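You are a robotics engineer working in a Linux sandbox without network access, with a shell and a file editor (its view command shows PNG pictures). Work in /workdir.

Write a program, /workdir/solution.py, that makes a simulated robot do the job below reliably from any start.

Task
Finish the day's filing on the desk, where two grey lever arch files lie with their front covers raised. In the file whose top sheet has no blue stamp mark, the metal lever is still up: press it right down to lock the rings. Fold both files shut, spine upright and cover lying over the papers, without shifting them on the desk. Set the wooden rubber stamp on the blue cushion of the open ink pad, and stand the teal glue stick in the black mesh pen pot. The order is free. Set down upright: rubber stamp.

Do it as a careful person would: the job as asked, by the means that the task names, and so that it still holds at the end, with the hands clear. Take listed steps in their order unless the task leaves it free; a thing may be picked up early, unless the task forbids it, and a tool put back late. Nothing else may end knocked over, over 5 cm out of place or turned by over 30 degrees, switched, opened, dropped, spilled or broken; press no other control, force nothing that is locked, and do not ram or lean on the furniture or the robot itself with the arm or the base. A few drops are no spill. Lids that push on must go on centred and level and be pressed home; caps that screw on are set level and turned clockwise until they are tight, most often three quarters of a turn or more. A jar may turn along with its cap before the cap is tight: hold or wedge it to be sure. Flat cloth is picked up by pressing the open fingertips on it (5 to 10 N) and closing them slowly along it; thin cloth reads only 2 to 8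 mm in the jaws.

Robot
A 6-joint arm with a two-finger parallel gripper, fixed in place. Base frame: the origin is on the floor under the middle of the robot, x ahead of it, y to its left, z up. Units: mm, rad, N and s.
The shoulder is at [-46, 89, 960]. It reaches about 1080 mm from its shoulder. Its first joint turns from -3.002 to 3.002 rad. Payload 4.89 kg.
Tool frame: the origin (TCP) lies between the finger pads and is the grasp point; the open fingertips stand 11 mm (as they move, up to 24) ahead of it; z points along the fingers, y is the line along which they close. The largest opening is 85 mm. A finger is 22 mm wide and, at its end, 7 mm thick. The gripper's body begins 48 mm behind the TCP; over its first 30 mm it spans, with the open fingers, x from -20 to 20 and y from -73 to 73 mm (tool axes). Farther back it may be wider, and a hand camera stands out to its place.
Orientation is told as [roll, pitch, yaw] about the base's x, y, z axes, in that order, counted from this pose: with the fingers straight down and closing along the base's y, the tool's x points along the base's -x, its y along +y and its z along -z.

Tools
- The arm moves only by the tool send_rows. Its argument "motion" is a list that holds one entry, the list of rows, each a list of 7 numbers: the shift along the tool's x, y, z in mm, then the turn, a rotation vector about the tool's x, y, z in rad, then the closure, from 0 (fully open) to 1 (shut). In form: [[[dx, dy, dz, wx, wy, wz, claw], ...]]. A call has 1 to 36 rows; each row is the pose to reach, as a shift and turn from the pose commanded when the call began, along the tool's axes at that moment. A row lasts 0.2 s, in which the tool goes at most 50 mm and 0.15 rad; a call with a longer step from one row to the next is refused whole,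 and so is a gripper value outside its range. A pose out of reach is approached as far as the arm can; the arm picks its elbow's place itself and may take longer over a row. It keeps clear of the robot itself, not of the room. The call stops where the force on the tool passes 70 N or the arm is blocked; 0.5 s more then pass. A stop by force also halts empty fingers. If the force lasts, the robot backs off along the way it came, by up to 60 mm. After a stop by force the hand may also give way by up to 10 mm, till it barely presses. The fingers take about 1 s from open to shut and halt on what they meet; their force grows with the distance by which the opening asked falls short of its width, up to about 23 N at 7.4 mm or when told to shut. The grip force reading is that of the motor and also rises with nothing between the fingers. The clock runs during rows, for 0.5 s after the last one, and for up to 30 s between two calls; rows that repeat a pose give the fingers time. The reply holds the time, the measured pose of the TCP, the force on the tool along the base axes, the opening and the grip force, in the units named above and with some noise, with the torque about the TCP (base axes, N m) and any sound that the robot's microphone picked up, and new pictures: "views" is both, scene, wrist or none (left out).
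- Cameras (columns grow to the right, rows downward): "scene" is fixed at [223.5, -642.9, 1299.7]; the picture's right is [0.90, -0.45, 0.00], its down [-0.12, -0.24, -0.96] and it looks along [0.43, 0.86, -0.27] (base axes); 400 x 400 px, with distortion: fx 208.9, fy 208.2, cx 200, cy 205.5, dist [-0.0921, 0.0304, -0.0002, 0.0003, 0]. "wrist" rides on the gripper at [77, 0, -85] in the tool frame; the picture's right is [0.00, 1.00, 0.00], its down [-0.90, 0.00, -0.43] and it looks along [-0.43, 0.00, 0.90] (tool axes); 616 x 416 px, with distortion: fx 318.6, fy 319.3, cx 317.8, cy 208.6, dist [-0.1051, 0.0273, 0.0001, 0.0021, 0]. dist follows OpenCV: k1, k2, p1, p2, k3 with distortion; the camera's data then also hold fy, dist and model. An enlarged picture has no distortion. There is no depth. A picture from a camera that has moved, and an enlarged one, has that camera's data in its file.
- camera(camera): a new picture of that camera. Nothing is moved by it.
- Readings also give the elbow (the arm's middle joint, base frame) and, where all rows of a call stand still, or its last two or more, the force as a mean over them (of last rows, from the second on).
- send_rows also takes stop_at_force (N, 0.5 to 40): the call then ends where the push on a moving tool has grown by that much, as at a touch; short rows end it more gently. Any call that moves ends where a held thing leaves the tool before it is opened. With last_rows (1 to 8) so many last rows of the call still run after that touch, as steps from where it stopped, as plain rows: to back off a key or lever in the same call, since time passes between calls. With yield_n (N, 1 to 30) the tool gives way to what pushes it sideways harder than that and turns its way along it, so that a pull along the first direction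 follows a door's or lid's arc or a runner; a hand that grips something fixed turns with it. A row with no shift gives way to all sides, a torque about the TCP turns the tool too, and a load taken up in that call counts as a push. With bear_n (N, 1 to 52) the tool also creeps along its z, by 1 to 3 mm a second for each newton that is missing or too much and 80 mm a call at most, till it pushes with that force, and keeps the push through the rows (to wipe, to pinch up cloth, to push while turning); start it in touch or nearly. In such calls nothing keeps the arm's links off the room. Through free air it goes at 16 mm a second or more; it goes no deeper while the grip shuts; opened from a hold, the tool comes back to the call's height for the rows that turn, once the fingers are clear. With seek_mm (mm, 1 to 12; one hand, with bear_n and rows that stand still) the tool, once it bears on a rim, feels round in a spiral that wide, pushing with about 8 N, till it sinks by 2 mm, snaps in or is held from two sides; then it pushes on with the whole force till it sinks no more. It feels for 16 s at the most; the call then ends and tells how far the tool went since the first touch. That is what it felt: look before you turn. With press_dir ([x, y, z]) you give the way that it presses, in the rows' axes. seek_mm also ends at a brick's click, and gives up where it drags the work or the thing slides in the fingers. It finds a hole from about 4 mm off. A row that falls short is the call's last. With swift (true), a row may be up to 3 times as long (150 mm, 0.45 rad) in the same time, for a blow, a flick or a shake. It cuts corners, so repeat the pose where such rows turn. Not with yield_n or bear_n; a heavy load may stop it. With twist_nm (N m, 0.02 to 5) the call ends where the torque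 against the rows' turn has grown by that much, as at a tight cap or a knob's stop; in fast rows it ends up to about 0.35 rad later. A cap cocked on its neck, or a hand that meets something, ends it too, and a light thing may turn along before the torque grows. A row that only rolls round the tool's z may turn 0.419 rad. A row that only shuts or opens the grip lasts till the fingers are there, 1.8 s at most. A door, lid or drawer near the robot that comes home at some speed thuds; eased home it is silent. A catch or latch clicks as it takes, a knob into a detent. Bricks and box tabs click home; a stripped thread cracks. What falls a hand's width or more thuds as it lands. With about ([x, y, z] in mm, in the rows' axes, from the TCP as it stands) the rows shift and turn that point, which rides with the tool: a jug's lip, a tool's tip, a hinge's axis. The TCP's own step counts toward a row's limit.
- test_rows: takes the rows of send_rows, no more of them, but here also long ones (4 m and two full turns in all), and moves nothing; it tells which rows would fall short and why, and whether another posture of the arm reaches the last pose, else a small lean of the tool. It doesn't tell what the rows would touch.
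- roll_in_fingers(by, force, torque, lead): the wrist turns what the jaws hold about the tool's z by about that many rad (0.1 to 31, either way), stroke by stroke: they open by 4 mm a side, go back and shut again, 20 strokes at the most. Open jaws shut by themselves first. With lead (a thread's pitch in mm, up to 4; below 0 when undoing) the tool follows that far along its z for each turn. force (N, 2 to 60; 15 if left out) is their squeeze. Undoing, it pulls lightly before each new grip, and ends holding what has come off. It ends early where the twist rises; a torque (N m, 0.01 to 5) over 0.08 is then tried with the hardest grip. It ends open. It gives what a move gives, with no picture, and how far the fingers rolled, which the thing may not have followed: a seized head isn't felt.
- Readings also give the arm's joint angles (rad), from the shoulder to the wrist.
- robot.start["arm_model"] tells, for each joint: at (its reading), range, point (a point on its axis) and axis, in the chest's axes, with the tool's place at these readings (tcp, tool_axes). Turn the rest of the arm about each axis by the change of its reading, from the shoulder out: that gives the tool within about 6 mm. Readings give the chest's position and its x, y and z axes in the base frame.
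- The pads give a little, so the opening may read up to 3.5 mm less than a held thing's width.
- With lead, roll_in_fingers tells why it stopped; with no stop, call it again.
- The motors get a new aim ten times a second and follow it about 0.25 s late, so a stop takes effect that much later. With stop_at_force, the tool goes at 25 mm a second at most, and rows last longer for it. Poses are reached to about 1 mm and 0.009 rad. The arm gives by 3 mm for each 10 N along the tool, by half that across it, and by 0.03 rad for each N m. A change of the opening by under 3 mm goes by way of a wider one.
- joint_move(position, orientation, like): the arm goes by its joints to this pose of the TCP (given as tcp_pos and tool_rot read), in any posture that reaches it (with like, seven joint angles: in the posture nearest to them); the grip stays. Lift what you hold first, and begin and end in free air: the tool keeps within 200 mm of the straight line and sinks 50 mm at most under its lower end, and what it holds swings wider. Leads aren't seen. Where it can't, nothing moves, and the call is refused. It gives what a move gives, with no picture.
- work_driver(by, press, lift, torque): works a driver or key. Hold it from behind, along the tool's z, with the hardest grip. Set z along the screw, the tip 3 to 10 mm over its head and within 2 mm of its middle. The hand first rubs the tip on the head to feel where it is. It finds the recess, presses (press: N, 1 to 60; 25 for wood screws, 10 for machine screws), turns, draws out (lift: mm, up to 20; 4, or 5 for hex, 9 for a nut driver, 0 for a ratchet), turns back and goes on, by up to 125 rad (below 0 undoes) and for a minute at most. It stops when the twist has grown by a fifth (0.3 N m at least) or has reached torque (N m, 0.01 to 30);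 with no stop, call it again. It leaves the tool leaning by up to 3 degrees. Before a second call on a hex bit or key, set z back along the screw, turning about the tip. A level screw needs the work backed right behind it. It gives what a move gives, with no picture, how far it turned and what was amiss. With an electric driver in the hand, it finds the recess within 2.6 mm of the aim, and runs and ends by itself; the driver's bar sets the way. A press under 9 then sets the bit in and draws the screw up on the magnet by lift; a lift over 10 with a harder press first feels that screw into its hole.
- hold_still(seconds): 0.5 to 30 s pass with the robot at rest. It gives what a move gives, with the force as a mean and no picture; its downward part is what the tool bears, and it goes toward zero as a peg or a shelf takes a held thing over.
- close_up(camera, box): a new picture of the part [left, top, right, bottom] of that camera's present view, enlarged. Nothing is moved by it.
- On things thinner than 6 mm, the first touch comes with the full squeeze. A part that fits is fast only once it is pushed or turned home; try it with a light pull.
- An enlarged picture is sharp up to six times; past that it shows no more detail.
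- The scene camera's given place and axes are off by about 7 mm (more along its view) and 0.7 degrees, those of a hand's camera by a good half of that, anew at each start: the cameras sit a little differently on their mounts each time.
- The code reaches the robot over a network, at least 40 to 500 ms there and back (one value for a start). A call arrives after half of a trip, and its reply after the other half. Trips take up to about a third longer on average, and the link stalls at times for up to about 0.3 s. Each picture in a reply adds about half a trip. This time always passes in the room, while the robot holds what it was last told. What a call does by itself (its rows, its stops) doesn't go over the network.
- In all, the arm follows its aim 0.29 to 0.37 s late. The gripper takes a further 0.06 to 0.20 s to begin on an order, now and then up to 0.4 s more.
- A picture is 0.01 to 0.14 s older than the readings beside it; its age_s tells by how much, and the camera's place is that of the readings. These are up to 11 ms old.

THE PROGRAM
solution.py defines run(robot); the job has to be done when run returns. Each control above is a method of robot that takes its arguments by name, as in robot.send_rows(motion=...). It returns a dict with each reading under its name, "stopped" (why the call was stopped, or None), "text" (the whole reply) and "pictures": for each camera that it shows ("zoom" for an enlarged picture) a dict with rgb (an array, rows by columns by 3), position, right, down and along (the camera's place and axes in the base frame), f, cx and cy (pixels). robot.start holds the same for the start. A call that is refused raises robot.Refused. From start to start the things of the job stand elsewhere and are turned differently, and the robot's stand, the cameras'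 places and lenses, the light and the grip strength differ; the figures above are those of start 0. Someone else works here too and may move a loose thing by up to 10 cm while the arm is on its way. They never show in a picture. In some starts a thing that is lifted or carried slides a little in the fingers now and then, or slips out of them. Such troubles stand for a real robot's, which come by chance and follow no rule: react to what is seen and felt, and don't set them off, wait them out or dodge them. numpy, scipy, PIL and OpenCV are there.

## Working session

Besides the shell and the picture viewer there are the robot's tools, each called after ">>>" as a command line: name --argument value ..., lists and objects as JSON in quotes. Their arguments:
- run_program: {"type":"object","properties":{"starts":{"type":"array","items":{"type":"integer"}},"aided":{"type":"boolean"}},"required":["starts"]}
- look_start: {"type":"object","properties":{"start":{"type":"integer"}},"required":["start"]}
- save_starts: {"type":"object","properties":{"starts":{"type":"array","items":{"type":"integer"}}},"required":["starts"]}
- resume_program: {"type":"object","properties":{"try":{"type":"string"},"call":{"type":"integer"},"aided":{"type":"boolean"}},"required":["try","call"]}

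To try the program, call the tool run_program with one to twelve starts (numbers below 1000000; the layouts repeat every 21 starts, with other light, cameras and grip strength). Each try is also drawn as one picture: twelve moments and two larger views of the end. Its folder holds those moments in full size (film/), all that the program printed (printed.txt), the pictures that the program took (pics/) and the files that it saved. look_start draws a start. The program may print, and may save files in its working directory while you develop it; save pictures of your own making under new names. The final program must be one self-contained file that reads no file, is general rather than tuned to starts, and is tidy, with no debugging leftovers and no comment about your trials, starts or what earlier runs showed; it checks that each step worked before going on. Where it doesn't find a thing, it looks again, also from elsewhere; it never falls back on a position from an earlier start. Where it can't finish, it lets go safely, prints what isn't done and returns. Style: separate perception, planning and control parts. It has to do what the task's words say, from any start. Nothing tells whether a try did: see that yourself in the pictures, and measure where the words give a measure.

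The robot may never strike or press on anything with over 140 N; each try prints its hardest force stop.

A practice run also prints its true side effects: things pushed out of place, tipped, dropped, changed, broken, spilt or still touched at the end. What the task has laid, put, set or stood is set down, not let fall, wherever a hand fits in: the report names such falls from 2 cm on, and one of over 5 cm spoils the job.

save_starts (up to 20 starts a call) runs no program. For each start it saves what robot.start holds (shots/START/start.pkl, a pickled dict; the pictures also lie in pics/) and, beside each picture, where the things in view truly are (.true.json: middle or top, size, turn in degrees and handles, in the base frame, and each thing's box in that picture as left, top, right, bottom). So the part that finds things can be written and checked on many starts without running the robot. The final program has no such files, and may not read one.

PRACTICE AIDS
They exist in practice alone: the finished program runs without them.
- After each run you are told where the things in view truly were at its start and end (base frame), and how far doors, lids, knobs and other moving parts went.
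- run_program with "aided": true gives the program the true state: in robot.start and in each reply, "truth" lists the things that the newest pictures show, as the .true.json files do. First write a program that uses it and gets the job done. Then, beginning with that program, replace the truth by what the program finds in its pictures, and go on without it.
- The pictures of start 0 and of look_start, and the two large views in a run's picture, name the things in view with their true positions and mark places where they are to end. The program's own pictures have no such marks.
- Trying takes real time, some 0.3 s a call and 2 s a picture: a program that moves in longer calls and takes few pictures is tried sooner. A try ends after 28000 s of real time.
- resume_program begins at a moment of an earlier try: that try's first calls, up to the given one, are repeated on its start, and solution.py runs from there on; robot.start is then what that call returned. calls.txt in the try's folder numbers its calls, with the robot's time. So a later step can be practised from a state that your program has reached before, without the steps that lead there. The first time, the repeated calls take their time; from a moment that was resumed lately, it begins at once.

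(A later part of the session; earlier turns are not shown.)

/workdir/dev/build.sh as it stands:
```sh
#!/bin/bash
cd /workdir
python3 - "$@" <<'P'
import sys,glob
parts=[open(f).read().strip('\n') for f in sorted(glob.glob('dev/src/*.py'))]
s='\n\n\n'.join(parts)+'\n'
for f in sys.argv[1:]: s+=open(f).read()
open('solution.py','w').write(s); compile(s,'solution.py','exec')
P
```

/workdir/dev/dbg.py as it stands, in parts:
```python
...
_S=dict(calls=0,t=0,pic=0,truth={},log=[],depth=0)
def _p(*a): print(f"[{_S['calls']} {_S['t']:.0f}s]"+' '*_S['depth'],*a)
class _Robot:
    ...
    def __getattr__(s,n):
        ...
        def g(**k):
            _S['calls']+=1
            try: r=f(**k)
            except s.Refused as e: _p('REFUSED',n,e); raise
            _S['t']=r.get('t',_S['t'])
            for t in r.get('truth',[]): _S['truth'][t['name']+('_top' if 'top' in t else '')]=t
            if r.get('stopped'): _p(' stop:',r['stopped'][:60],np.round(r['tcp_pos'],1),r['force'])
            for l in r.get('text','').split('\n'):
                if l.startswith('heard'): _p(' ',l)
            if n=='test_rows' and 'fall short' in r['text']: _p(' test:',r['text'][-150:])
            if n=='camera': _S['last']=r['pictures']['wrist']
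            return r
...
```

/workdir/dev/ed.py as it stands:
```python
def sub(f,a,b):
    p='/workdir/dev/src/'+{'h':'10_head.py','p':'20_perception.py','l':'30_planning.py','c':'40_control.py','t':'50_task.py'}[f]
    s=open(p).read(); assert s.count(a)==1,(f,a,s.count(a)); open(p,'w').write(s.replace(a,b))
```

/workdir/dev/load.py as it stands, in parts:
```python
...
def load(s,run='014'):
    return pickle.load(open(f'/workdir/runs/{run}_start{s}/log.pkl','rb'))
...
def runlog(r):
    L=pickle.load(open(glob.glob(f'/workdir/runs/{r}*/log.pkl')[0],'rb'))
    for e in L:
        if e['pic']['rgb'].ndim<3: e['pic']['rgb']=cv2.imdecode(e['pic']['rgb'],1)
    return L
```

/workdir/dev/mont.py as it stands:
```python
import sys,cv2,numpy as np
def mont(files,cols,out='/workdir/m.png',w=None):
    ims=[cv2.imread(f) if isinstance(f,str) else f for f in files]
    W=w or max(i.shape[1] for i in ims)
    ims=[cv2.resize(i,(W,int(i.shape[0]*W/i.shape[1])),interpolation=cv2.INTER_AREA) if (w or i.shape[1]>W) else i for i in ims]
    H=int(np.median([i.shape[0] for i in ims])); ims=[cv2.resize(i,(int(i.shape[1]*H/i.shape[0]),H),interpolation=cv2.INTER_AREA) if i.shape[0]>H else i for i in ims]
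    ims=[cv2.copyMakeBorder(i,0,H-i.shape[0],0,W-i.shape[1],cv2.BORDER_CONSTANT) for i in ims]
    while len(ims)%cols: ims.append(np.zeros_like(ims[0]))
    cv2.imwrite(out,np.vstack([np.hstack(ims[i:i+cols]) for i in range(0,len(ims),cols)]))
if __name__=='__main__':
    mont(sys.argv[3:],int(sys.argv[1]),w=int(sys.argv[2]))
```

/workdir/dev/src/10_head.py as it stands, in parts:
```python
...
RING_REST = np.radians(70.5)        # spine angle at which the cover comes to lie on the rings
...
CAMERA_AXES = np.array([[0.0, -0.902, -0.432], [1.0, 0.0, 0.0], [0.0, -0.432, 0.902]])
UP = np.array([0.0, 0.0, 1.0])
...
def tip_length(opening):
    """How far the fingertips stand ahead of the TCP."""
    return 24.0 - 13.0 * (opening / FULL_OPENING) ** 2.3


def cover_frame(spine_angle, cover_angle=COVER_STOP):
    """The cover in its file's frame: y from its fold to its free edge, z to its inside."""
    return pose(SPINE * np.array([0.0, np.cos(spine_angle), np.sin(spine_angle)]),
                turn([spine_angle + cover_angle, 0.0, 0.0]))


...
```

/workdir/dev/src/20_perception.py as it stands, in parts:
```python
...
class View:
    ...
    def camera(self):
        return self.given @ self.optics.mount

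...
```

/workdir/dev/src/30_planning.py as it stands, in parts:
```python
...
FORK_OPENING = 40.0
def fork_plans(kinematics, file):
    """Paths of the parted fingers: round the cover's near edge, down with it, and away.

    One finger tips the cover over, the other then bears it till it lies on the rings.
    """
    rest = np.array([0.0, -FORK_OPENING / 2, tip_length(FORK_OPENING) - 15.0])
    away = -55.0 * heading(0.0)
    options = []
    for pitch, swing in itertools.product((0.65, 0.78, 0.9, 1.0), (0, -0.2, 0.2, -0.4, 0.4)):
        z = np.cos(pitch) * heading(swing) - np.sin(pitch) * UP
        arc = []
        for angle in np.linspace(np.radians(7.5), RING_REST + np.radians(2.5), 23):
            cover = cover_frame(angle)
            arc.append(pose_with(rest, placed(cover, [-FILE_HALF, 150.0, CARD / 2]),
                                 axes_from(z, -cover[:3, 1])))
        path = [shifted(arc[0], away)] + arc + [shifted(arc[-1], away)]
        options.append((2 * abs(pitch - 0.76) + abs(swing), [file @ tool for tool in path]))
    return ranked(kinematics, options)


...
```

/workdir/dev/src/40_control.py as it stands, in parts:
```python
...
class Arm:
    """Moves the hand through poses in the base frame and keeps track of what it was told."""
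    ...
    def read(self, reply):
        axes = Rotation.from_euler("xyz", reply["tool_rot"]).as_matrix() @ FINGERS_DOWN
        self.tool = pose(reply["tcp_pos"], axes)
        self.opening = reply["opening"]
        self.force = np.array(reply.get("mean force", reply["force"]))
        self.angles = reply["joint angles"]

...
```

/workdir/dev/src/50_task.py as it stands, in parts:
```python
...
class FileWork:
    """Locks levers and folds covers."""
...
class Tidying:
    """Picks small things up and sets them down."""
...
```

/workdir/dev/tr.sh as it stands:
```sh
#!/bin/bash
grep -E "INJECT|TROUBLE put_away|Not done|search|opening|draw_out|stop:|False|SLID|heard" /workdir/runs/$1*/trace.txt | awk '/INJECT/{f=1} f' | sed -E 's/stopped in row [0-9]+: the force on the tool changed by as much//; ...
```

>>> run_program --starts '[80,81,83,70,71,72,73,75,76,78]' --aided true

```text
start 80: the program ran to its end; ended at 418 s after 251 calls; force stops 0; side effects: none; picture: runs/026_start80/film.png
truly, at the start (base frame, mm): voucher file spine middle [431.0, -592.0, 751.0], turned to 0.0 degrees (shut 90.0, open 0.0); bill file spine middle [938.0, -85.0, 751.0], turned to 0.0 degrees (shut 90.0, open 0.0); rubber stamp middle [503.0, -438.0, 789.0], turned -116.0 degrees; ink pad top [621.0, -548.0, 764.0], turned 27.0 degrees; glue stick middle [552.0, -345.0, 798.0], turned 65.0 degrees; pen pot middle [702.0, -647.0, 799.0], turned 84.0 degrees; voucher file cover middle [422.0, -596.0, 887.0], turned to 108.0 degrees (shut 101.0, open 0.0)
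truly, at the end (base frame, mm): voucher file spine middle [407.0, -619.0, 787.0], turned to 91.7 degrees (shut 90.0, open 0.0); bill file spine middle [915.0, -113.0, 787.0], turned to 91.6 degrees (shut 90.0, open 0.0); rubber stamp middle [622.0, -546.0, 803.0], turned -153.0 degrees; ink pad top [621.0, -548.0, 764.0], turned 27.0 degrees; glue stick middle [703.0, -647.0, 802.0], turned 65.0 degrees; pen pot middle [702.0, -647.0, 799.0], turned 84.0 degrees; ink pad middle [605.0, -516.0, 758.0], turned 27.0 degrees; voucher file arches middle [387.0, -633.0, 787.0], turned to -0.0 degrees (shut 0.0, open 25.0)
truly, parts that move: voucher file spine turns from 90 (shut) to 0 (open) degrees: 0 at the start, 0 to 91.9 on the way, 91.7 at the end; bill file spine turns from 90 (shut) to 0 (open) degrees: 0 at the start, 0 to 91.8 on the way, 91.6 at the end; voucher file cover turns from 101 (shut) to 0 (open) degrees: 108 at the start, 101.6 to 108 on the way, 101.8 at the end; voucher file lever turns from 0 (shut) to 68 (open) degrees: 68 at the start, -0 to 68 on the way, -0 at the end; bill file cover turns from 101 (shut) to 0 (open) degrees: 108 at the start, 101 to 108 on the way, 101.1 at the end; bill file arches turns from 0 (shut) to 25 (open) degrees: -0 at the start, -0 to -0 on the way, -0 at the end; bill file lever turns from 0 (shut) to 68 (open) degrees: -0 at the start, -0 to -0 on the way, -0 at the end; voucher file arches turns from 0 (shut) to 25 (open) degrees: 24 at the start, -0 to 24 on the way, -0 at the end

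start 81: the program ran to its end; ended at 432 s after 244 calls; force stops 0; side effects: none; picture: runs/026_start81/film.png
truly, at the start (base frame, mm): voucher file spine middle [467.0, -557.0, 751.0], turned to 0.0 degrees (shut 90.0, open 0.0); bill file spine middle [933.0, -90.0, 751.0], turned to 0.0 degrees (shut 90.0, open 0.0); rubber stamp middle [537.0, -386.0, 789.0], turned 97.0 degrees; ink pad top [848.0, -557.0, 764.0], turned 139.0 degrees; glue stick middle [471.0, -474.0, 798.0], turned -174.0 degrees; pen pot middle [707.0, -410.0, 799.0], turned -135.0 degrees
truly, at the end (base frame, mm): voucher file spine middle [442.0, -585.0, 787.0], turned to 91.8 degrees (shut 90.0, open 0.0); bill file spine middle [910.0, -119.0, 787.0], turned to 92.3 degrees (shut 90.0, open 0.0); rubber stamp middle [849.0, -558.0, 803.0], turned 138.0 degrees; ink pad top [848.0, -557.0, 764.0], turned 139.0 degrees; glue stick middle [707.0, -409.0, 802.0], turned -160.0 degrees; pen pot middle [707.0, -410.0, 799.0], turned -135.0 degrees; bill file cover middle [807.0, -216.0, 789.0], turned to 100.5 degrees (shut 101.0, open 0.0); ink pad middle [824.0, -584.0, 758.0], turned 139.0 degrees; bill file middle [808.0, -215.0, 776.0], turned -135.0 degrees
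truly, parts that move: voucher file spine turns from 90 (shut) to 0 (open) degrees: 0 at the start, 0 to 91.9 on the way, 91.8 at the end; bill file spine turns from 90 (shut) to 0 (open) degrees: 0 at the start, 0 to 92.5 on the way, 92.3 at the end; voucher file lever turns from 0 (shut) to 68 (open) degrees: 68 at the start, -0 to 68 on the way, -0 at the end; bill file cover turns from 101 (shut) to 0 (open) degrees: 108 at the start, 100.3 to 108 on the way, 100.5 at the end; bill file arches turns from 0 (shut) to 25 (open) degrees: -0 at the start, -0 to -0 on the way, -0 at the end; bill file lever turns from 0 (shut) to 68 (open) degrees: -0 at the start, -0 to -0 on the way, -0 at the end; voucher file cover turns from 101 (shut) to 0 (open) degrees: 108 at the start, 101.6 to 108 on the way, 101.7 at the end; voucher file arches turns from 0 (shut) to 25 (open) degrees: 24 at the start, -0 to 24 on the way, -0 at the end

start 83: the program ran to its end; ended at 416 s after 244 calls; force stops 0; side effects: none; picture: runs/026_start83/film.png
truly, at the start (base frame, mm): voucher file spine middle [537.0, -628.0, 751.0], turned to 0.0 degrees (shut 90.0, open 0.0); bill file spine middle [1021.0, -144.0, 751.0], turned to 0.0 degrees (shut 90.0, open 0.0); rubber stamp middle [577.0, -421.0, 789.0], turned -58.0 degrees; ink pad top [739.0, -669.0, 764.0], turned 57.0 degrees; glue stick middle [547.0, -511.0, 798.0], turned 124.0 degrees; pen pot middle [676.0, -342.0, 799.0], turned -45.0 degrees
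truly, at the end (base frame, mm): voucher file spine middle [512.0, -655.0, 787.0], turned to 92.8 degrees (shut 90.0, open 0.0); bill file spine middle [998.0, -171.0, 787.0], turned to 91.8 degrees (shut 90.0, open 0.0); rubber stamp middle [740.0, -669.0, 803.0], turned -123.0 degrees; ink pad top [739.0, -669.0, 764.0], turned 57.0 degrees; glue stick middle [678.0, -342.0, 802.0], turned 139.0 degrees; pen pot middle [676.0, -342.0, 799.0], turned -45.0 degrees; bill file cover middle [895.0, -268.0, 789.0], turned to 101.0 degrees (shut 101.0, open 0.0)
truly, parts that move: voucher file spine turns from 90 (shut) to 0 (open) degrees: 0 at the start, 0 to 93.4 on the way, 92.8 at the end; bill file spine turns from 90 (shut) to 0 (open) degrees: 0 at the start, 0 to 91.8 on the way, 91.8 at the end; voucher file lever turns from 0 (shut) to 68 (open) degrees: 68 at the start, -0 to 68 on the way, -0 at the end; bill file cover turns from 101 (shut) to 0 (open) degrees: 108 at the start, 101 to 108 on the way, 101 at the end; bill file arches turns from 0 (shut) to 25 (open) degrees: -0 at the start, -0 to -0 on the way, -0 at the end; bill file lever turns from 0 (shut) to 68 (open) degrees: -0 at the start, -0 to -0 on the way, -0 at the end; voucher file cover turns from 101 (shut) to 0 (open) degrees: 108 at the start, 100.1 to 108 on the way, 100.7 at the end; voucher file arches turns from 0 (shut) to 25 (open) degrees: 24 at the start, -0 to 24 on the way, -0 at the end

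start 70: the program ran to its end; ended at 543 s after 289 calls; force stops 0; side effects: none; picture: runs/026_start70/film.png
truly, at the start (base frame, mm): voucher file lever middle [482.0, -608.0, 814.0], turned to 68.0 degrees (shut 0.0, open 68.0); voucher file spine middle [538.0, -557.0, 751.0], turned to 0.0 degrees (shut 90.0, open 0.0); bill file spine middle [1030.0, -64.0, 751.0], turned to 0.0 degrees (shut 90.0, open 0.0); rubber stamp middle [588.0, -415.0, 789.0], turned 59.0 degrees; ink pad top [673.0, -442.0, 764.0], turned -133.0 degrees; glue stick middle [728.0, -276.0, 798.0], turned -71.0 degrees; pen pot middle [878.0, -516.0, 799.0], turned -4.0 degrees; voucher file cover middle [528.0, -561.0, 887.0], turned to 108.0 degrees (shut 101.0, open 0.0); voucher file arches middle [502.0, -587.0, 789.0], turned to 24.0 degrees (shut 0.0, open 25.0); ink pad middle [699.0, -467.0, 758.0], turned -133.0 degrees
truly, at the end (base frame, mm): voucher file spine middle [511.0, -584.0, 787.0], turned to 92.4 degrees (shut 90.0, open 0.0); bill file spine middle [1007.0, -92.0, 787.0], turned to 91.5 degrees (shut 90.0, open 0.0); rubber stamp middle [674.0, -440.0, 803.0], turned 47.0 degrees; ink pad top [673.0, -443.0, 764.0], turned -133.0 degrees; glue stick middle [880.0, -517.0, 802.0], turned -92.0 degrees; pen pot middle [878.0, -516.0, 799.0], turned -4.0 degrees; ink pad middle [699.0, -467.0, 758.0], turned -133.0 degrees
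truly, parts that move: voucher file lever turns from 0 (shut) to 68 (open) degrees: 68 at the start, -0 to 68 on the way, -0 at the end; voucher file spine turns from 90 (shut) to 0 (open) degrees: 0 at the start, 0 to 93.5 on the way, 92.4 at the end; bill file spine turns from 90 (shut) to 0 (open) degrees: 0 at the start, 0 to 92 on the way, 91.5 at the end; voucher file cover turns from 101 (shut) to 0 (open) degrees: 108 at the start, 100 to 108 on the way, 101 at the end; voucher file arches turns from 0 (shut) to 25 (open) degrees: 24 at the start, -0 to 24 on the way, -0 at the end; bill file cover turns from 101 (shut) to 0 (open) degrees: 108 at the start, 100.7 to 108 on the way, 101.3 at the end; bill file arches turns from 0 (shut) to 25 (open) degrees: -0 at the start, -0 to -0 on the way, -0 at the end; bill file lever turns from 0 (shut) to 68 (open) degrees: -0 at the start, -0 to -0 on the way, -0 at the end
[212 404s]  TROUBLE put_away stopped in row 1: the held thing left the tool; the commanded pose is now the mea

start 71: the program ran to its end; ended at 360 s after 241 calls; force stops 0; side effects: none; picture: runs/026_start71/film.png
truly, at the start (base frame, mm): voucher file spine middle [628.0, 467.0, 751.0], turned to 0.0 degrees (shut 90.0, open 0.0); bill file spine middle [195.0, 899.0, 751.0], turned to 0.0 degrees (shut 90.0, open 0.0); rubber stamp middle [500.0, 449.0, 789.0], turned 18.0 degrees; ink pad top [573.0, 641.0, 764.0], turned -165.0 degrees; glue stick middle [470.0, 674.0, 798.0], turned -117.0 degrees; pen pot middle [665.0, 761.0, 799.0], turned 82.0 degrees; voucher file cover middle [632.0, 457.0, 887.0], turned to 108.0 degrees (shut 101.0, open 0.0); voucher file arches middle [658.0, 431.0, 789.0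], turned to 24.0 degrees (shut 0.0, open 25.0); voucher file middle [750.0, 339.0, 776.0], turned -45.0 degrees; cash voucher middle [747.0, 340.0, 753.0], its own corners [[575.0, 302.0, 753.0], [724.0, 154.0, 753.0], [933.0, 365.0, 753.0], [784.0, 513.0, 753.0]], 100% lying open; cash voucher middle [749.0, 343.0, 753.0], its own corners [[576.0, 308.0, 753.0], [722.0, 157.0, 753.0], [935.0, 364.0, 753.0], [789.0, 515.0, 753.0]], 100% lying open; cash voucher middle [753.0, 344.0, 754.0], its own corners [[581.0, 309.0, 753.0], [727.0, 158.0, 753.0], [940.0, 365.0, 753.0], [794.0, 516.0, 753.0]], 100% lying open
truly, at the end (base frame, mm): voucher file spine middle [657.0, 442.0, 787.0], turned to 92.0 degrees (shut 90.0, open 0.0); bill file spine middle [223.0, 875.0, 787.0], turned to 92.4 degrees (shut 90.0, open 0.0); rubber stamp middle [577.0, 644.0, 803.0], turned 15.0 degrees; ink pad top [573.0, 641.0, 764.0], turned -165.0 degrees; glue stick middle [665.0, 761.0, 802.0], turned -117.0 degrees; pen pot middle [665.0, 761.0, 799.0], turned 82.0 degrees; ink pad middle [582.0, 606.0, 758.0], turned -165.0 degrees
truly, parts that move: voucher file spine turns from 90 (shut) to 0 (open) degrees: 0 at the start, 0 to 92 on the way, 92 at the end; bill file spine turns from 90 (shut) to 0 (open) degrees: 0 at the start, 0 to 92.4 on the way, 92.4 at the end; voucher file cover turns from 101 (shut) to 0 (open) degrees: 108 at the start, 101.5 to 108 on the way, 101.5 at the end; voucher file arches turns from 0 (shut) to 25 (open) degrees: 24 at the start, -0 to 24 on the way, -0 at the end; voucher file lever turns from 0 (shut) to 68 (open) degrees: 68 at the start, -0 to 68 on the way, -0 at the end; bill file cover turns from 101 (shut) to 0 (open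) degrees: 108 at the start, 100.4 to 108 on the way, 100.4 at the end; bill file arches turns from 0 (shut) to 25 (open) degrees: -0 at the start, -0 to -0 on the way, -0 at the end; bill file lever turns from 0 (shut) to 68 (open) degrees: -0 at the start, -0 to -0 on the way, -0 at the end

start 72: the program ran to its end; ended at 378 s after 255 calls; force stops 0; side effects: none; picture: runs/026_start72/film.png
truly, at the start (base frame, mm): voucher file lever middle [411.0, -608.0, 814.0], turned to 68.0 degrees (shut 0.0, open 68.0); voucher file spine middle [467.0, -557.0, 751.0], turned to 0.0 degrees (shut 90.0, open 0.0); bill file spine middle [898.0, -125.0, 751.0], turned to 0.0 degrees (shut 90.0, open 0.0); rubber stamp middle [575.0, -330.0, 789.0], turned -79.0 degrees; ink pad top [756.0, -626.0, 764.0], turned 174.0 degrees; glue stick middle [451.0, -383.0, 798.0], turned 78.0 degrees; pen pot middle [646.0, -416.0, 799.0], turned 112.0 degrees; voucher file cover middle [458.0, -561.0, 887.0], turned to 108.0 degrees (shut 101.0, open 0.0)
truly, at the end (base frame, mm): voucher file spine middle [441.0, -585.0, 786.0], turned to 93.4 degrees (shut 90.0, open 0.0); bill file spine middle [876.0, -154.0, 787.0], turned to 90.6 degrees (shut 90.0, open 0.0); rubber stamp middle [756.0, -624.0, 803.0], turned -7.0 degrees; ink pad top [756.0, -626.0, 764.0], turned 174.0 degrees; glue stick middle [647.0, -416.0, 802.0], turned 92.0 degrees; pen pot middle [646.0, -416.0, 799.0], turned 112.0 degrees; bill file cover middle [774.0, -250.0, 789.0], turned to 102.2 degrees (shut 101.0, open 0.0); bill file middle [773.0, -251.0, 776.0], turned -135.0 degrees
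truly, parts that move: voucher file lever turns from 0 (shut) to 68 (open) degrees: 68 at the start, -0 to 68 on the way, -0 at the end; voucher file spine turns from 90 (shut) to 0 (open) degrees: 0 at the start, 0 to 93.5 on the way, 93.4 at the end; bill file spine turns from 90 (shut) to 0 (open) degrees: 0 at the start, 0 to 90.6 on the way, 90.6 at the end; voucher file cover turns from 101 (shut) to 0 (open) degrees: 108 at the start, 100 to 108 on the way, 100.1 at the end; voucher file arches turns from 0 (shut) to 25 (open) degrees: 24 at the start, -0 to 24 on the way, -0 at the end; bill file cover turns from 101 (shut) to 0 (open) degrees: 108 at the start, 101.9 to 108 on the way, 102.2 at the end; bill file arches turns from 0 (shut) to 25 (open) degrees: -0 at the start, -0 to -0 on the way, -0 at the end; bill file lever turns from 0 (shut) to 68 (open) degrees: -0 at the start, -0 to -0 on the way, -0 at the end

start 73: the program ran to its end; ended at 355 s after 239 calls; force stops 0; side effects: none; picture: runs/026_start73/film.png
truly, at the start (base frame, mm): voucher file lever middle [679.0, 411.0, 814.0], turned to 68.0 degrees (shut 0.0, open 68.0); voucher file spine middle [628.0, 467.0, 751.0], turned to 0.0 degrees (shut 90.0, open 0.0); bill file spine middle [201.0, 894.0, 751.0], turned to 0.0 degrees (shut 90.0, open 0.0); rubber stamp middle [412.0, 496.0, 789.0], turned 149.0 degrees; ink pad top [580.0, 557.0, 764.0], turned -45.0 degrees; glue stick middle [490.0, 506.0, 798.0], turned -106.0 degrees; pen pot middle [489.0, 646.0, 799.0], turned -48.0 degrees; voucher file cover middle [632.0, 457.0, 887.0], turned to 108.0 degrees (shut 101.0, open 0.0); voucher file arches middle [658.0, 431.0, 789.0], turned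 to 24.0 degrees (shut 0.0, open 25.0); cash voucher middle [747.0, 340.0, 753.0], its own corners [[575.0, 302.0, 753.0], [724.0, 154.0, 753.0], [933.0, 365.0, 753.0], [784.0, 513.0, 753.0]], 100% lying open; voucher file middle [750.0, 339.0, 776.0], turned -45.0 degrees; cash voucher middle [749.0, 343.0, 753.0], its own corners [[576.0, 308.0, 753.0], [722.0, 157.0, 753.0], [935.0, 364.0, 753.0], [789.0, 515.0, 753.0]], 100% lying open; cash voucher middle [753.0, 344.0, 754.0], its own corners [[581.0, 309.0, 753.0], [727.0, 158.0, 753.0], [940.0, 365.0, 753.0], [794.0, 516.0, 753.0]], 100% lying open
truly, at the end (base frame, mm): voucher file spine middle [654.0, 442.0, 787.0], turned to 91.0 degrees (shut 90.0, open 0.0); bill file spine middle [229.0, 869.0, 787.0], turned to 92.3 degrees (shut 90.0, open 0.0); rubber stamp middle [580.0, 557.0, 803.0], turned 136.0 degrees; ink pad top [580.0, 557.0, 764.0], turned -45.0 degrees; glue stick middle [490.0, 647.0, 802.0], turned -91.0 degrees; pen pot middle [489.0, 646.0, 799.0], turned -48.0 degrees; ink pad middle [605.0, 582.0, 758.0], turned -45.0 degrees; bill file cover middle [326.0, 766.0, 789.0], turned to 100.5 degrees (shut 101.0, open 0.0); bill file middle [325.0, 767.0, 776.0], turned -45.0 degrees
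truly, parts that move: voucher file lever turns from 0 (shut) to 68 (open) degrees: 68 at the start, -0 to 68 on the way, -0 at the end; voucher file spine turns from 90 (shut) to 0 (open) degrees: 0 at the start, 0 to 91 on the way, 91 at the end; bill file spine turns from 90 (shut) to 0 (open) degrees: 0 at the start, 0 to 92.3 on the way, 92.3 at the end; voucher file cover turns from 101 (shut) to 0 (open) degrees: 108 at the start, 102.2 to 108 on the way, 102.5 at the end; voucher file arches turns from 0 (shut) to 25 (open) degrees: 24 at the start, -0 to 24 on the way, -0 at the end; bill file cover turns from 101 (shut) to 0 (open) degrees: 108 at the start, 100.5 to 108 on the way, 100.5 at the end; bill file arches turns from 0 (shut) to 25 (open) degrees: -0 at the start, -0 to -0 on the way, -0 at the end; bill file lever turns from 0 (shut) to 68 (open) degrees: -0 at the start, -0 to -0 on the way, -0 at the end

start 75: the program ran to its end; ended at 368 s after 244 calls; force stops 0; side effects: none; picture: runs/026_start75/film.png
truly, at the start (base frame, mm): voucher file spine middle [674.0, -164.0, 751.0], turned to 0.0 degrees (shut 90.0, open 0.0); bill file spine middle [674.0, 513.0, 751.0], turned to 0.0 degrees (shut 90.0, open 0.0); rubber stamp middle [619.0, -37.0, 789.0], turned -34.0 degrees; ink pad top [1006.0, 67.0, 764.0], turned 147.0 degrees; glue stick middle [605.0, -105.0, 798.0], turned 153.0 degrees; pen pot middle [561.0, 87.0, 799.0], turned -82.0 degrees; bill file cover middle [670.0, 503.0, 888.0], turned to 108.0 degrees (shut 101.0, open 0.0); stamped bill middle [663.0, 331.0, 753.0], its own corners [[523.0, 439.0, 753.0], [515.0, 235.0, 753.0], [797.0, 231.0, 753.0], [811.0, 428.0, 753.0]], 100%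 lying open; filed bill middle [665.0, 341.0, 753.0], its own corners [[524.0, 439.0, 753.0], [517.0, 233.0, 753.0], [805.0, 223.0, 753.0], [812.0, 429.0, 753.0]], 100% lying open; bill file middle [670.0, 337.0, 776.0], turned -90.0 degrees; bill file lever middle [639.0, 438.0, 768.0], turned to -0.0 degrees (shut 0.0, open 68.0); bill file arches middle [670.0, 453.0, 787.0], turned to -0.0 degrees (shut 0.0, open 25.0)
truly, at the end (base frame, mm): voucher file spine middle [681.0, -201.0, 786.0], turned to 93.2 degrees (shut 90.0, open 0.0); bill file spine middle [680.0, 476.0, 787.0], turned to 91.1 degrees (shut 90.0, open 0.0); rubber stamp middle [1004.0, 66.0, 803.0], turned -33.0 degrees; ink pad top [1006.0, 67.0, 764.0], turned 147.0 degrees; glue stick middle [562.0, 85.0, 802.0], turned 167.0 degrees; pen pot middle [561.0, 87.0, 799.0], turned -83.0 degrees
truly, parts that move: voucher file spine turns from 90 (shut) to 0 (open) degrees: 0 at the start, 0 to 93.3 on the way, 93.2 at the end; bill file spine turns from 90 (shut) to 0 (open) degrees: 0 at the start, 0 to 91.1 on the way, 91.1 at the end; bill file cover turns from 101 (shut) to 0 (open) degrees: 108 at the start, 101.7 to 108 on the way, 101.7 at the end; bill file lever turns from 0 (shut) to 68 (open) degrees: -0 at the start, -0 to -0 on the way, -0 at the end; bill file arches turns from 0 (shut) to 25 (open) degrees: -0 at the start, -0 to -0 on the way, -0 at the end; voucher file cover turns from 101 (shut) to 0 (open) degrees: 108 at the start, 100.2 to 108 on the way, 100.3 at the end; voucher file lever turns from 0 (shut) to 68 (open) degrees: 68 at the start, -0 to 68 on the way, -0 at the end; voucher file arches turns from 0 (shut) to 25 (open) degrees: 24 at the start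, -0 to 24 on the way, -0 at the end
solution.py:1260: RuntimeWarning: invalid value encountered in arccos
  flat_view = max(0.0, np.arccos(-tool[2, :3] @ CAMERA_AXES[:, 2]) - 0.7)

start 76: the program ran to its end; ended at 385 s after 270 calls; force stops 0; side effects: none; picture: runs/026_start76/film.png
truly, at the start (base frame, mm): voucher file spine middle [557.0, 537.0, 751.0], turned to 0.0 degrees (shut 90.0, open 0.0); bill file spine middle [135.0, 959.0, 751.0], turned to 0.0 degrees (shut 90.0, open 0.0); rubber stamp middle [422.0, 583.0, 789.0], turned 38.0 degrees; ink pad top [513.0, 624.0, 764.0], turned -45.0 degrees; glue stick middle [378.0, 706.0, 798.0], turned 157.0 degrees; pen pot middle [455.0, 733.0, 799.0], turned -45.0 degrees; voucher file cover middle [561.0, 528.0, 887.0], turned to 108.0 degrees (shut 101.0, open 0.0)
truly, at the end (base frame, mm): voucher file spine middle [586.0, 516.0, 787.0], turned to 91.0 degrees (shut 90.0, open 0.0); bill file spine middle [164.0, 935.0, 787.0], turned to 90.7 degrees (shut 90.0, open 0.0); rubber stamp middle [514.0, 623.0, 803.0], turned -46.0 degrees; ink pad top [513.0, 624.0, 764.0], turned -45.0 degrees; glue stick middle [457.0, 733.0, 802.0], turned 156.0 degrees; pen pot middle [455.0, 733.0, 799.0], turned -45.0 degrees; ink pad middle [538.0, 650.0, 758.0], turned -45.0 degrees; bill file cover middle [261.0, 833.0, 789.0], turned to 102.1 degrees (shut 101.0, open 0.0); voucher file arches middle [600.0, 496.0, 787.0], turned to -0.0 degrees (shut 0.0, open 25.0); bill file middle [261.0, 833.0, 776.0], turned -45.0 degrees
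truly, parts that move: voucher file spine turns from 90 (shut) to 0 (open) degrees: 0 at the start, 0 to 91 on the way, 91 at the end; bill file spine turns from 90 (shut) to 0 (open) degrees: 0 at the start, 0 to 90.9 on the way, 90.7 at the end; voucher file cover turns from 101 (shut) to 0 (open) degrees: 108 at the start, 102.5 to 108 on the way, 102.5 at the end; voucher file lever turns from 0 (shut) to 68 (open) degrees: 68 at the start, -0 to 68 on the way, -0 at the end; voucher file arches turns from 0 (shut) to 25 (open) degrees: 24 at the start, -0 to 24 on the way, -0 at the end; bill file cover turns from 101 (shut) to 0 (open) degrees: 108 at the start, 101.8 to 108 on the way, 102.1 at the end; bill file arches turns from 0 (shut) to 25 (open) degrees: -0 at the start, -0 to -0 on the way, -0 at the end; bill file lever turns from 0 (shut) to 68 (open) degrees: -0 at the start, -0 to -0 on the way, -0 at the end
[159 261s]  TROUBLE put_away stopped in row 10: the held thing left the tool; the commanded pose is now the me

start 78: the program ran to its end; ended at 396 s after 241 calls; force stops 0; side effects: none; picture: runs/026_start78/film.png
truly, at the start (base frame, mm): voucher file spine middle [431.0, -663.0, 751.0], turned to 0.0 degrees (shut 90.0, open 0.0); bill file spine middle [856.0, -238.0, 751.0], turned to 0.0 degrees (shut 90.0, open 0.0); rubber stamp middle [468.0, -516.0, 789.0], turned 77.0 degrees; ink pad top [713.0, -725.0, 764.0], turned 16.0 degrees; glue stick middle [552.0, -439.0, 798.0], turned -111.0 degrees; pen pot middle [578.0, -590.0, 799.0], turned -62.0 degrees; bill file cover middle [846.0, -243.0, 888.0], turned to 108.0 degrees (shut 101.0, open 0.0)
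truly, at the end (base frame, mm): voucher file spine middle [408.0, -690.0, 787.0], turned to 91.0 degrees (shut 90.0, open 0.0); bill file spine middle [832.0, -266.0, 787.0], turned to 91.6 degrees (shut 90.0, open 0.0); rubber stamp middle [713.0, -725.0, 803.0], turned 15.0 degrees; ink pad top [713.0, -725.0, 764.0], turned 16.0 degrees; glue stick middle [579.0, -591.0, 802.0], turned -111.0 degrees; pen pot middle [578.0, -590.0, 799.0], turned -62.0 degrees; voucher file arches middle [388.0, -704.0, 787.0], turned to -0.0 degrees (shut 0.0, open 25.0); ink pad middle [703.0, -690.0, 758.0], turned 16.0 degrees; bill file cover middle [730.0, -363.0, 789.0], turned to 101.2 degrees (shut 101.0, open 0.0)
truly, parts that move: voucher file spine turns from 90 (shut) to 0 (open) degrees: 0 at the start, 0 to 91 on the way, 91 at the end; bill file spine turns from 90 (shut) to 0 (open) degrees: 0 at the start, 0 to 91.7 on the way, 91.6 at the end; bill file cover turns from 101 (shut) to 0 (open) degrees: 108 at the start, 101.1 to 108 on the way, 101.2 at the end; bill file arches turns from 0 (shut) to 25 (open) degrees: -0 at the start, -0 to -0 on the way, -0 at the end; bill file lever turns from 0 (shut) to 68 (open) degrees: -0 at the start, -0 to -0 on the way, -0 at the end; voucher file cover turns from 101 (shut) to 0 (open) degrees: 108 at the start, 102.5 to 108 on the way, 102.5 at the end; voucher file arches turns from 0 (shut) to 25 (open) degrees: 24 at the start, -0 to 24 on the way, -0 at the end; voucher file lever turns from 0 (shut) to 68 (open) degrees: 68 at the start, -0 to 68 on the way, -0 at the end
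```

```bash
cd /workdir; for s in 70 76; do echo == $s; grep -B5 -A60 -m1 "left the tool" runs/026_start$s/trace.txt | grep -E "in hand|stop:|heard|search|opening|SLID" | sed -E 's/ +/ /g' | cut -c1-165; done; echo; sed -n '1,/put_away/p' runs/026_start75/trace.txt | sed -E 's/ +/ /g; s/stopped in row [0-9]+: the force on the tool changed by as much//' | cut -c1-150 | head -70
```

```text
== 70
[208 399s] opening 24.8 tilt 29.0
[209 399s] in hand q0.98 s0.9 hold[-0.18 0.31 15.36] turn[-0. 0.77 -0.27] centre[ 728.53 -275.9 798.77] [ 727.9 -276. 750.3] y-0 t1 true [728.0, -276.0, 798.0] y-71.
[212 404s] stop: stopped in row 1: the held thing left the tool; the commande [ 721. -276.7 881. ] [0.5, -0.6, 0.0]
[223 427s] search glue stick q0.95 s1.0 [ 729.6 -274.8 750. ] y0 t0 true [729.0, -275.0, 798.0] y-77.0 t0
[241 462s] opening 24.5 tilt 29.0
[242 462s] in hand q0.99 s0.9 hold[ 0.03 0.32 16.09] turn[-0. 0.38 -0.36] centre[ 728.67 -274.63 798.09] [ 728.3 -274.6 749.6] y-0 t0 true [729.0, -275.0, 799.0] y-7
[247 472s] in hand q0.97 s0.9 hold[ 0.27 0.3 16.37] turn[-0. 0.19 -0.26] centre[ 878.18 -515.83 911.88] [ 877.7 -515.9 863.4] y-16 t1 true [878.0, -516.0, 912.0] y-9
[250 483s] stop: stopped in row 13: the force on the tool changed by as much [ 872.7 -514.9 855.7] [0.5, 0.4, 1.0]
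== 76
[156 256s] in hand q0.94 s1.6 hold[1.1 1.02 9.9 ] turn[ 0.49 -0.53 -0.33] centre[420.84 583.66 789.11] [420.8 584.2 750.1] y39 t1 true [422.0, 583.0, 789.0] y38.0 t0
[159 261s] stop: stopped in row 10: the held thing left the tool; the command [452.6 599.4 882.6] [0.3, 0.2, -0.7]
[169 272s] search rubber stamp q0.98 s1.2 [443.7 582.7 750. ] y24 t0 true [444.0, 583.0, 789.0] y24.0 t0
[186 291s] opening 31.4 tilt 0.0
[187 291s] in hand q0.97 s1.6 hold[0.7 0.52 8.6 ] turn[ 0.05 -0.09 -0.3 ] centre[443.06 583.05 789.59] [443.2 583.1 750.6] y24 t0 true [444.0, 583.0, 789.0] y25.0 t0
[192 297s] in hand q0.98 s1.6 hold[0.43 0.07 8.28] turn[ 0.31 -0.55 0.26] centre[512.23 624.37 834.03] [512.7 624.1 795. ] y-45 t1 true [513.0, 624.0, 833.0] y-45.0 
[195 303s] stop: stopped in row 12: the force on the tool changed by as much [513.4 623.3 834.2] [0.6, -0.8, 0.5]

[0 0s] survey
[33 36s] fit 8 [670.2 477.4 750.7] [ 0.3 0.1 108.3] [ 670.2 -200. 751.1] [ 0. 0.3 107.7] [0.96 0.93] [ 0.51 -0.19 -6.33]
[33 36s] lock_lever file[ 670.2 -200. ]
[37 44s] fit 1 [ 669.3 -199.8 750.8] [ 0. 0. 107.9] [0.96]
[37 44s] fit 1 [ 668. -204.2 751.1] [ -0.1 70.5 108. ] [0.65]
[37 44s] fit 1 [ 668.4 -200.6 751. ] [ 0. 93. 99.7] [0.77]
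[42 53s] fit 1 [ 668.9 -197.3 751.2] [ -0.1 0. 107.9] [1.]
[43 54s] rest [-0.04 -0.14 0.01]
[46 63s] rest [-1.3 -1.18 5.01]
[53 71s] fit 1 [ 671.8 -194.5 751. ] [ -0.5 -0. 107.9] [0.98]
[54 72s] rest [-0.01 0.08 -0.06]
[57 81s] rest [-0.23 -0.19 -0.33]
[58 84s] fold file[ 669.3 -199.8]
[63 91s] fit 1 [ 673.5 -197.1 750.8] [ -0.5 0. 107.6] [0.98]
[63 91s] fit 1 [ 671.2 -201.8 750.9] [ -0.5 70.5 107.8] [0.65]
[63 91s] fit 1 [ 671.8 -198.1 750.8] [-0.3 93. 99.8] [0.77]
[63 91s] lower_cover file[ 673.5 -197.1]
[68 98s] fit 1 [ 679.3 -196.8 750.5] [ -0.6 0. 107.9] [0.96]
[73 116s] press_cover file[ 673.5 -197.1] 
[78 126s] stop:  [ 678.4 -326.7 848.6] [-0.9, 0.1, 0.7]
[79 127s] height 72.4
[79 127s] draw_spine_up file[ 673.5 -197.1]
[84 134s] stop:  [ 681.7 -183.4 844.5] [-0.2, 0.0, 1.3]
[86 138s] press_cover file[ 673.5 -197.1] 
[91 146s] stop:  [ 680.1 -326.4 832.1] [0.3, -0.4, 0.5]
[92 149s] stop:  [ 679.5 -332.7 817.6] [1.0, -1.6, 0.8]
[94 152s] stop:  a [ 679.7 -326.6 819.3] [0.2, 0.0, 1.5]
[95 154s] height 43.1
[95 154s] fold file[670.2 477.4]
[100 162s] fit 1 [669.1 477.2 750.7] [ 0.2 0. 108.3] [0.94]
[100 162s] fit 1 [668.3 472.6 750.7] [ -0.1 70.5 108. ] [0.62]
[100 162s] fit 1 [668.6 476.2 750.7] [ 0. 93. 99.7] [0.74]
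[100 162s] lower_cover file[669.1 477.2]
[105 170s] fit 1 [673.6 475.5 750.7] [ 0.5 0. 107.9] [0.98]
[110 187s] press_cover file[669.1 477.2] 
[115 198s] stop:  [677.8 346.8 847.9] [0.2, 0.1, 0.4]
[116 200s] height 71.8
[116 200s] draw_spine_up file[669.1 477.2]
[121 206s] stop:  [676.7 491.2 844.6] [0.2, -0.7, 0.3]
[123 211s] press_cover file[669.1 477.2] 
[128 218s] stop:  [676.9 347.4 835.8] [0.0, 0.1, 0.9]
[129 221s] stop:  [677.8 341.3 817.4] [-0.2, 0.1, 2.1]
[131 225s] stop:  [677. 348. 819.4] [-0.3, -0.8, 1.5]
[132 226s] height 43.3
[132 226s] put_away rubber stamp
```

```bash
cd /workdir/dev; cat > t25.py <<'E'
from load import *
np.set_printoptions(precision=1,suppress=True,linewidth=200)
for r in sys.argv[1:]:
    L=pickle.load(open(glob.glob(f'/workdir/runs/{r}*/log.pkl')[0],'rb')); out=r[-2:]
    for n in ('voucher file','bill file'):
        H=[(e['call'],np.array(e['truth'][n+' spine']['pivot']),np.array(e['truth'][n+' spine']['axis'])) for e in L if n+' spine' in e['truth']]
        p0,a0=H[0][1:]; last=None; out+=' | '+n[0]
        for c,p,a in H:
            d=p-p0; v=(round(d@a0),round(d@np.cross([0,0,1],a0)),round(np.degrees(np.cross(a0,a)[2]),0))
            if last is not None and np.abs(np.subtract(v,last)).max()>=1.5 or c==H[-1][0]: out+=f' {c}:{v[0]},{v[1]},{v[2]:.0f}°'; last=v
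            if last is None: last=v
    print(out)
E
python3 t25.py $(ls ../runs | grep -E "^02[46]")
```

```text
63 | v 323:1,-1,0° | b 145:2,-2,0° 323:2,-2,0°
65 | v 100:2,0,0° 327:2,0,0° | b 137:2,0,0° 327:2,0,0°
68 | v 388:1,-1,0° | b 134:2,-1,-0° 388:2,-1,-0°
70 | v 286:1,-1,-0° | b 137:3,0,0° 286:3,0,0°
71 | v 97:3,-1,0° 238:3,-1,0° | b 134:2,-1,0° 238:2,-1,0°
72 | v 252:1,-1,0° | b 137:4,0,0° 252:4,0,0°
73 | v 236:1,0,0° | b 134:2,-1,0° 236:2,-1,0°
75 | v 53:3,3,-1° 100:7,0,-1° 241:7,0,-1° | b 137:6,-1,0° 241:6,-1,0°
76 | v 53:3,1,-0° 97:6,1,-0° 267:6,1,-0° | b 134:4,-1,0° 267:4,-1,0°
78 | v 98:3,0,0° 238:3,0,0° | b 135:2,-1,0° 238:2,-1,0°
80 | v 103:2,-1,0° 248:2,-1,0° | b 146:4,-1,0° 248:4,-1,0°
81 | v 100:3,-1,0° 241:3,-1,0° | b 137:4,-1,0° 241:4,-1,0°
83 | v 241:1,-1,-0° | b 137:3,0,-0° 241:3,0,-0°
```

```bash
cd /workdir/dev; python3 - <<'E'
from ed import sub
sub('l','''        flat_view = max(0.0, np.arccos(-tool[2, :3] @ CAMERA_AXES[:, 2]) - 0.7)
''','''        flat_view = max(0.0, np.arccos(min(-tool[2, :3] @ CAMERA_AXES[:, 2], 1.0)) - 0.7)
''')
s=open('dbg.py').read()
s=s.replace("            if r.get('stopped'): _p(","""            for w in ('voucher','bill'):
                t=_S['truth'].get(w+' file spine')
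                if t:
                    o=_S.setdefault(w,[np.array(t['pivot']),np.array(t['pivot']),np.array(t['axis'])])
                    if np.linalg.norm(t['pivot']-o[1])>0.9: o[1]=np.array(t['pivot']); d=o[1]-o[0]; _p(' FILE',w,n,round(d@o[2],1),round(d@np.cross(UP,o[2]),1),'spine',t.get('angle',t.get('turned')))
            if r.get('stopped'): _p(""")
open('dbg.py','w').write(s)
E
python3 - <<'E'
import pickle
L=pickle.load(open('/workdir/runs/026_start75/log.pkl','rb')); print(L[-1]['truth']['voucher file spine'])
E
cd ..; dev/build.sh dev/dbg.py; sed -n 60,100p runs/026_start75/calls.txt | cut -c1-110
```

```text
{'name': 'voucher file spine', 'centre': [681.0, -201.0, 786.0], 'handles': [[506.0, -199.0, 786.0]], 'moves': 'turns', 'axis': [1.0, -0.01, 0.0], 'pivot': [677.0, -199.0, 751.0], 'now': 93.2, 'shut_open': [90.0, 0.0]}
60 88.2 s send_rows
61 89.1 s joint_move
62 91.2 s send_rows
63 91.2 s camera
64 93.3 s send_rows
65 93.4 s test_rows
66 97.5 s send_rows
67 98.4 s joint_move
68 98.4 s camera
69 102.1 s send_rows
70 110.0 s send_rows
71 112.2 s send_rows
72 114.1 s send_rows
73 115.5 s send_rows
74 117.2 s send_rows
75 117.3 s test_rows
76 122.5 s send_rows
77 123.4 s joint_move
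78 126.0 s send_rows
79 127.0 s send_rows
80 127.9 s send_rows
81 128.0 s test_rows
82 129.8 s send_rows
83 130.7 s joint_move
84 134.0 s send_rows
85 137.1 s send_rows
86 138.3 s send_rows
87 139.2 s send_rows
88 139.2 s test_rows
89 140.9 s send_rows
90 141.8 s joint_move
91 145.5 s send_rows
92 148.6 s send_rows
93 149.9 s send_rows
94 152.4 s send_rows
95 153.8 s send_rows
96 153.9 s test_rows
97 159.2 s send_rows
98 160.1 s joint_move
99 162.1 s send_rows
100 162.2 s camera
```

```bash
cd /workdir; sed -i "s/t.get('angle',t.get('turned'))/t.get('now')/" dev/dbg.py; cat > dev/x10.py <<'E'


# ---- files only
Tidying.put_away=lambda self,kind: None
_fo=FileWork.fold
FileWork.fold=lambda self,file: None if file in self.folded else _fo(self,file)
_fl=Arm.follow
def _follow(self,poses,step=45.0,**o):
    r=_fl(self,poses,step,**o)
    if step<7 and 'last' in _S: self.robot.camera(camera='wrist'); _p(' follow',len(poses),step,o,self.force)
    return r
Arm.follow=_follow
E
dev/build.sh dev/dbg.py dev/x10.py
```

```text
(no output)
```

>>> run_program --starts '[75]' --aided true

```text
start 75: the program ran to its end; ended at 231 s after 156 calls; force stops 0; side effects: none; picture: runs/027_start75/film.png
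truly, at the start (base frame, mm): voucher file spine middle [674.0, -164.0, 751.0], turned to 0.0 degrees (shut 90.0, open 0.0); bill file spine middle [674.0, 513.0, 751.0], turned to 0.0 degrees (shut 90.0, open 0.0); rubber stamp middle [619.0, -37.0, 789.0], turned -34.0 degrees; ink pad top [1006.0, 67.0, 764.0], turned 147.0 degrees; glue stick middle [605.0, -105.0, 798.0], turned 153.0 degrees; pen pot middle [561.0, 87.0, 799.0], turned -82.0 degrees; bill file cover middle [670.0, 503.0, 888.0], turned to 108.0 degrees (shut 101.0, open 0.0); stamped bill middle [663.0, 331.0, 753.0], its own corners [[523.0, 439.0, 753.0], [515.0, 235.0, 753.0], [797.0, 231.0, 753.0], [811.0, 428.0, 753.0]], 100% lying open; filed bill middle [665.0, 341.0, 753.0], its own corners [[524.0, 439.0, 753.0], [517.0, 233.0, 753.0], [805.0, 223.0, 753.0], [812.0, 429.0, 753.0]], 100% lying open; bill file middle [670.0, 337.0, 776.0], turned -90.0 degrees; bill file lever middle [639.0, 438.0, 768.0], turned to -0.0 degrees (shut 0.0, open 68.0); bill file arches middle [670.0, 453.0, 787.0], turned to -0.0 degrees (shut 0.0, open 25.0)
truly, at the end (base frame, mm): voucher file spine middle [677.0, -200.0, 787.0], turned to 91.8 degrees (shut 90.0, open 0.0); bill file spine middle [680.0, 477.0, 787.0], turned to 90.8 degrees (shut 90.0, open 0.0); rubber stamp middle [619.0, -37.0, 789.0], turned -34.0 degrees; ink pad top [1006.0, 67.0, 764.0], turned 147.0 degrees; glue stick middle [605.0, -105.0, 798.0], turned 153.0 degrees; pen pot middle [561.0, 87.0, 799.0], turned -82.0 degrees; bill file cover middle [676.0, 336.0, 789.0], turned to 102.0 degrees (shut 101.0, open 0.0); bill file arches middle [676.0, 453.0, 787.0], turned to -0.0 degrees (shut 0.0, open 25.0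); stamped bill middle [667.0, 330.0, 753.0], its own corners [[528.0, 440.0, 753.0], [518.0, 236.0, 753.0], [800.0, 229.0, 753.0], [816.0, 426.0, 753.0]], 100% lying open; bill file middle [676.0, 336.0, 776.0], turned -90.0 degrees
truly, parts that move: voucher file spine turns from 90 (shut) to 0 (open) degrees: 0 at the start, 0 to 91.9 on the way, 91.8 at the end; bill file spine turns from 90 (shut) to 0 (open) degrees: 0 at the start, 0 to 90.8 on the way, 90.8 at the end; bill file cover turns from 101 (shut) to 0 (open) degrees: 108 at the start, 101.9 to 108 on the way, 102 at the end; bill file lever turns from 0 (shut) to 68 (open) degrees: -0 at the start, -0 to -0 on the way, -0 at the end; bill file arches turns from 0 (shut) to 25 (open) degrees: -0 at the start, -0 to -0 on the way, -0 at the end; voucher file cover turns from 101 (shut) to 0 (open) degrees: 108 at the start, 101.6 to 108 on the way, 101.7 at the end; voucher file lever turns from 0 (shut) to 68 (open) degrees: 68 at the start, -0 to 68 on the way, -0 at the end; voucher file arches turns from 0 (shut) to 25 (open) degrees: 24 at the start, -0 to 24 on the way, -0 at the end
```

```bash
cd /workdir; grep -vE " fit |stop:" runs/027_start75/trace.txt | sed -E "s/ +/ /g; s/'press_dir.*\]\}/}/" | cut -c1-110
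```

```text
[0 0s] survey
[33 36s] lock_lever file[ 670.3 -199.6]
[43 54s] rest [-0.04 -0.14 0.01]
[45 57s] follow 1 5.0 {'stop_at_force': 3.0} [-0.6 0.7 1.2]
[46 62s] FILE voucher send_rows -2.0 2.0 spine 0.0
[47 62s] follow 8 5.0 {} [ 0.3 -1.4 3.3]
[48 63s] rest [ 0.48 -1.04 3.73]
[50 65s] follow 4 5.0 {} [-0.3 0. -1.2]
[57 72s] rest [-0.02 -0.05 0.25]
[59 75s] follow 1 5.0 {'stop_at_force': 3.0} [ 0.2 0. -0.5]
[61 80s] follow 8 5.0 {} [0.5 1.1 0. ]
[62 82s] rest [-0.13 -0.34 -0.06]
[63 84s] fold file[ 669.8 -199.9]
[68 92s] lower_cover file[ 668.5 -198.1]
[75 103s] follow 1 4.0 {'stop_at_force': 1.5} [ 0.6 -0.2 0.7]
[76 111s] FILE voucher send_rows 2.0 2.0 spine 62.9
[78 113s] follow 22 6.0 {} [-0.5 0.4 -1. ]
[80 117s] press_cover file[ 668.5 -198.1] 
[86 127s] follow 1 3.0 {'stop_at_force': 2.0} [0.7 0. 0.5]
[87 128s] height 72.3
[87 128s] draw_spine_up file[ 668.5 -198.1]
[93 135s] follow 1 3.0 {'stop_at_force': 2.0} [-0.4 0.3 0.5]
[94 138s] FILE voucher send_rows 3.0 0.0 spine 84.9
[95 138s] follow 1 2.0 {'bear_n': 8.0, } [-0.3 3.7 6.5]
[96 140s] press_cover file[ 668.5 -198.1] 
[102 147s] follow 1 3.0 {'stop_at_force': 2.0} [-0.1 1.1 0.4]
[104 150s] follow 1 2.0 {'stop_at_force': 11.0} [-0.1 -0.8 1.6]
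[107 154s] follow 1 3.0 {'stop_at_force': 2.0} [-0.8 -0.8 0.8]
[108 156s] height 42.0
[108 156s] fold file[670.2 477.3]
[113 164s] lower_cover file[669.7 477.3]
[120 176s] follow 1 4.0 {'stop_at_force': 1.5} [0.6 0.2 0.2]
[121 184s] FILE bill send_rows 3.0 1.0 spine 61.8
[122 186s] FILE bill send_rows 5.0 0.0 spine 70.1
[123 186s] follow 22 6.0 {} [-0.7 0.3 -1.1]
[125 189s] press_cover file[669.7 477.3] 
[130 200s] FILE bill send_rows 5.0 1.0 spine 70.2
[131 200s] follow 1 3.0 {'stop_at_force': 2.0} [-0.1 0.1 0.5]
[132 202s] height 71.9
[132 202s] draw_spine_up file[669.7 477.3]
[138 209s] follow 1 3.0 {'stop_at_force': 2.0} [0.3 0.3 0.6]
[139 212s] FILE bill send_rows 6.0 0.0 spine 82.6
[140 212s] follow 1 2.0 {'bear_n': 8.0, } [0.8 2.9 6.5]
[141 213s] FILE bill send_rows 6.0 -1.0 spine 82.7
[141 213s] press_cover file[669.7 477.3] 
[147 220s] follow 1 3.0 {'stop_at_force': 2.0} [ 0.7 0.4 -0.2]
[149 222s] follow 1 2.0 {'stop_at_force': 11.0} [-0.7 0.9 -0.4]
[152 226s] follow 1 3.0 {'stop_at_force': 2.0} [-0.3 -0.9 2. ]
[153 228s] height 42.9
```

```bash
cd /workdir/dev; python3 - <<'E'
from ed import sub
sub('l','''    One finger tips the cover over, the other then bears it till it lies on the rings.
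    """
    rest = np.array([0.0, -FORK_OPENING / 2, tip_length(FORK_OPENING) - 15.0])
''','''    One finger tips the cover over, the other then bears it till it lies on the rings.
    They draw back a little on the way, so that the sloping finger does not push the file off.
    """
''')
sub('l','''        for angle in np.linspace(np.radians(7.5), RING_REST + np.radians(2.5), 23):
            cover = cover_frame(angle)
''','''        for angle, depth in np.linspace((np.radians(7.5), 22.0), (RING_REST + 0.045, 14.0), 23):
            cover = cover_frame(angle)
            rest = [0.0, -FORK_OPENING / 2, tip_length(FORK_OPENING) - depth]
''')
s=open('x10.py').read(); s=s[:s.index('_fl=Arm')]; open('x10.py','w').write(s)
E
cd ..; dev/build.sh dev/dbg.py dev/x10.py
```

```text
(no output)
```

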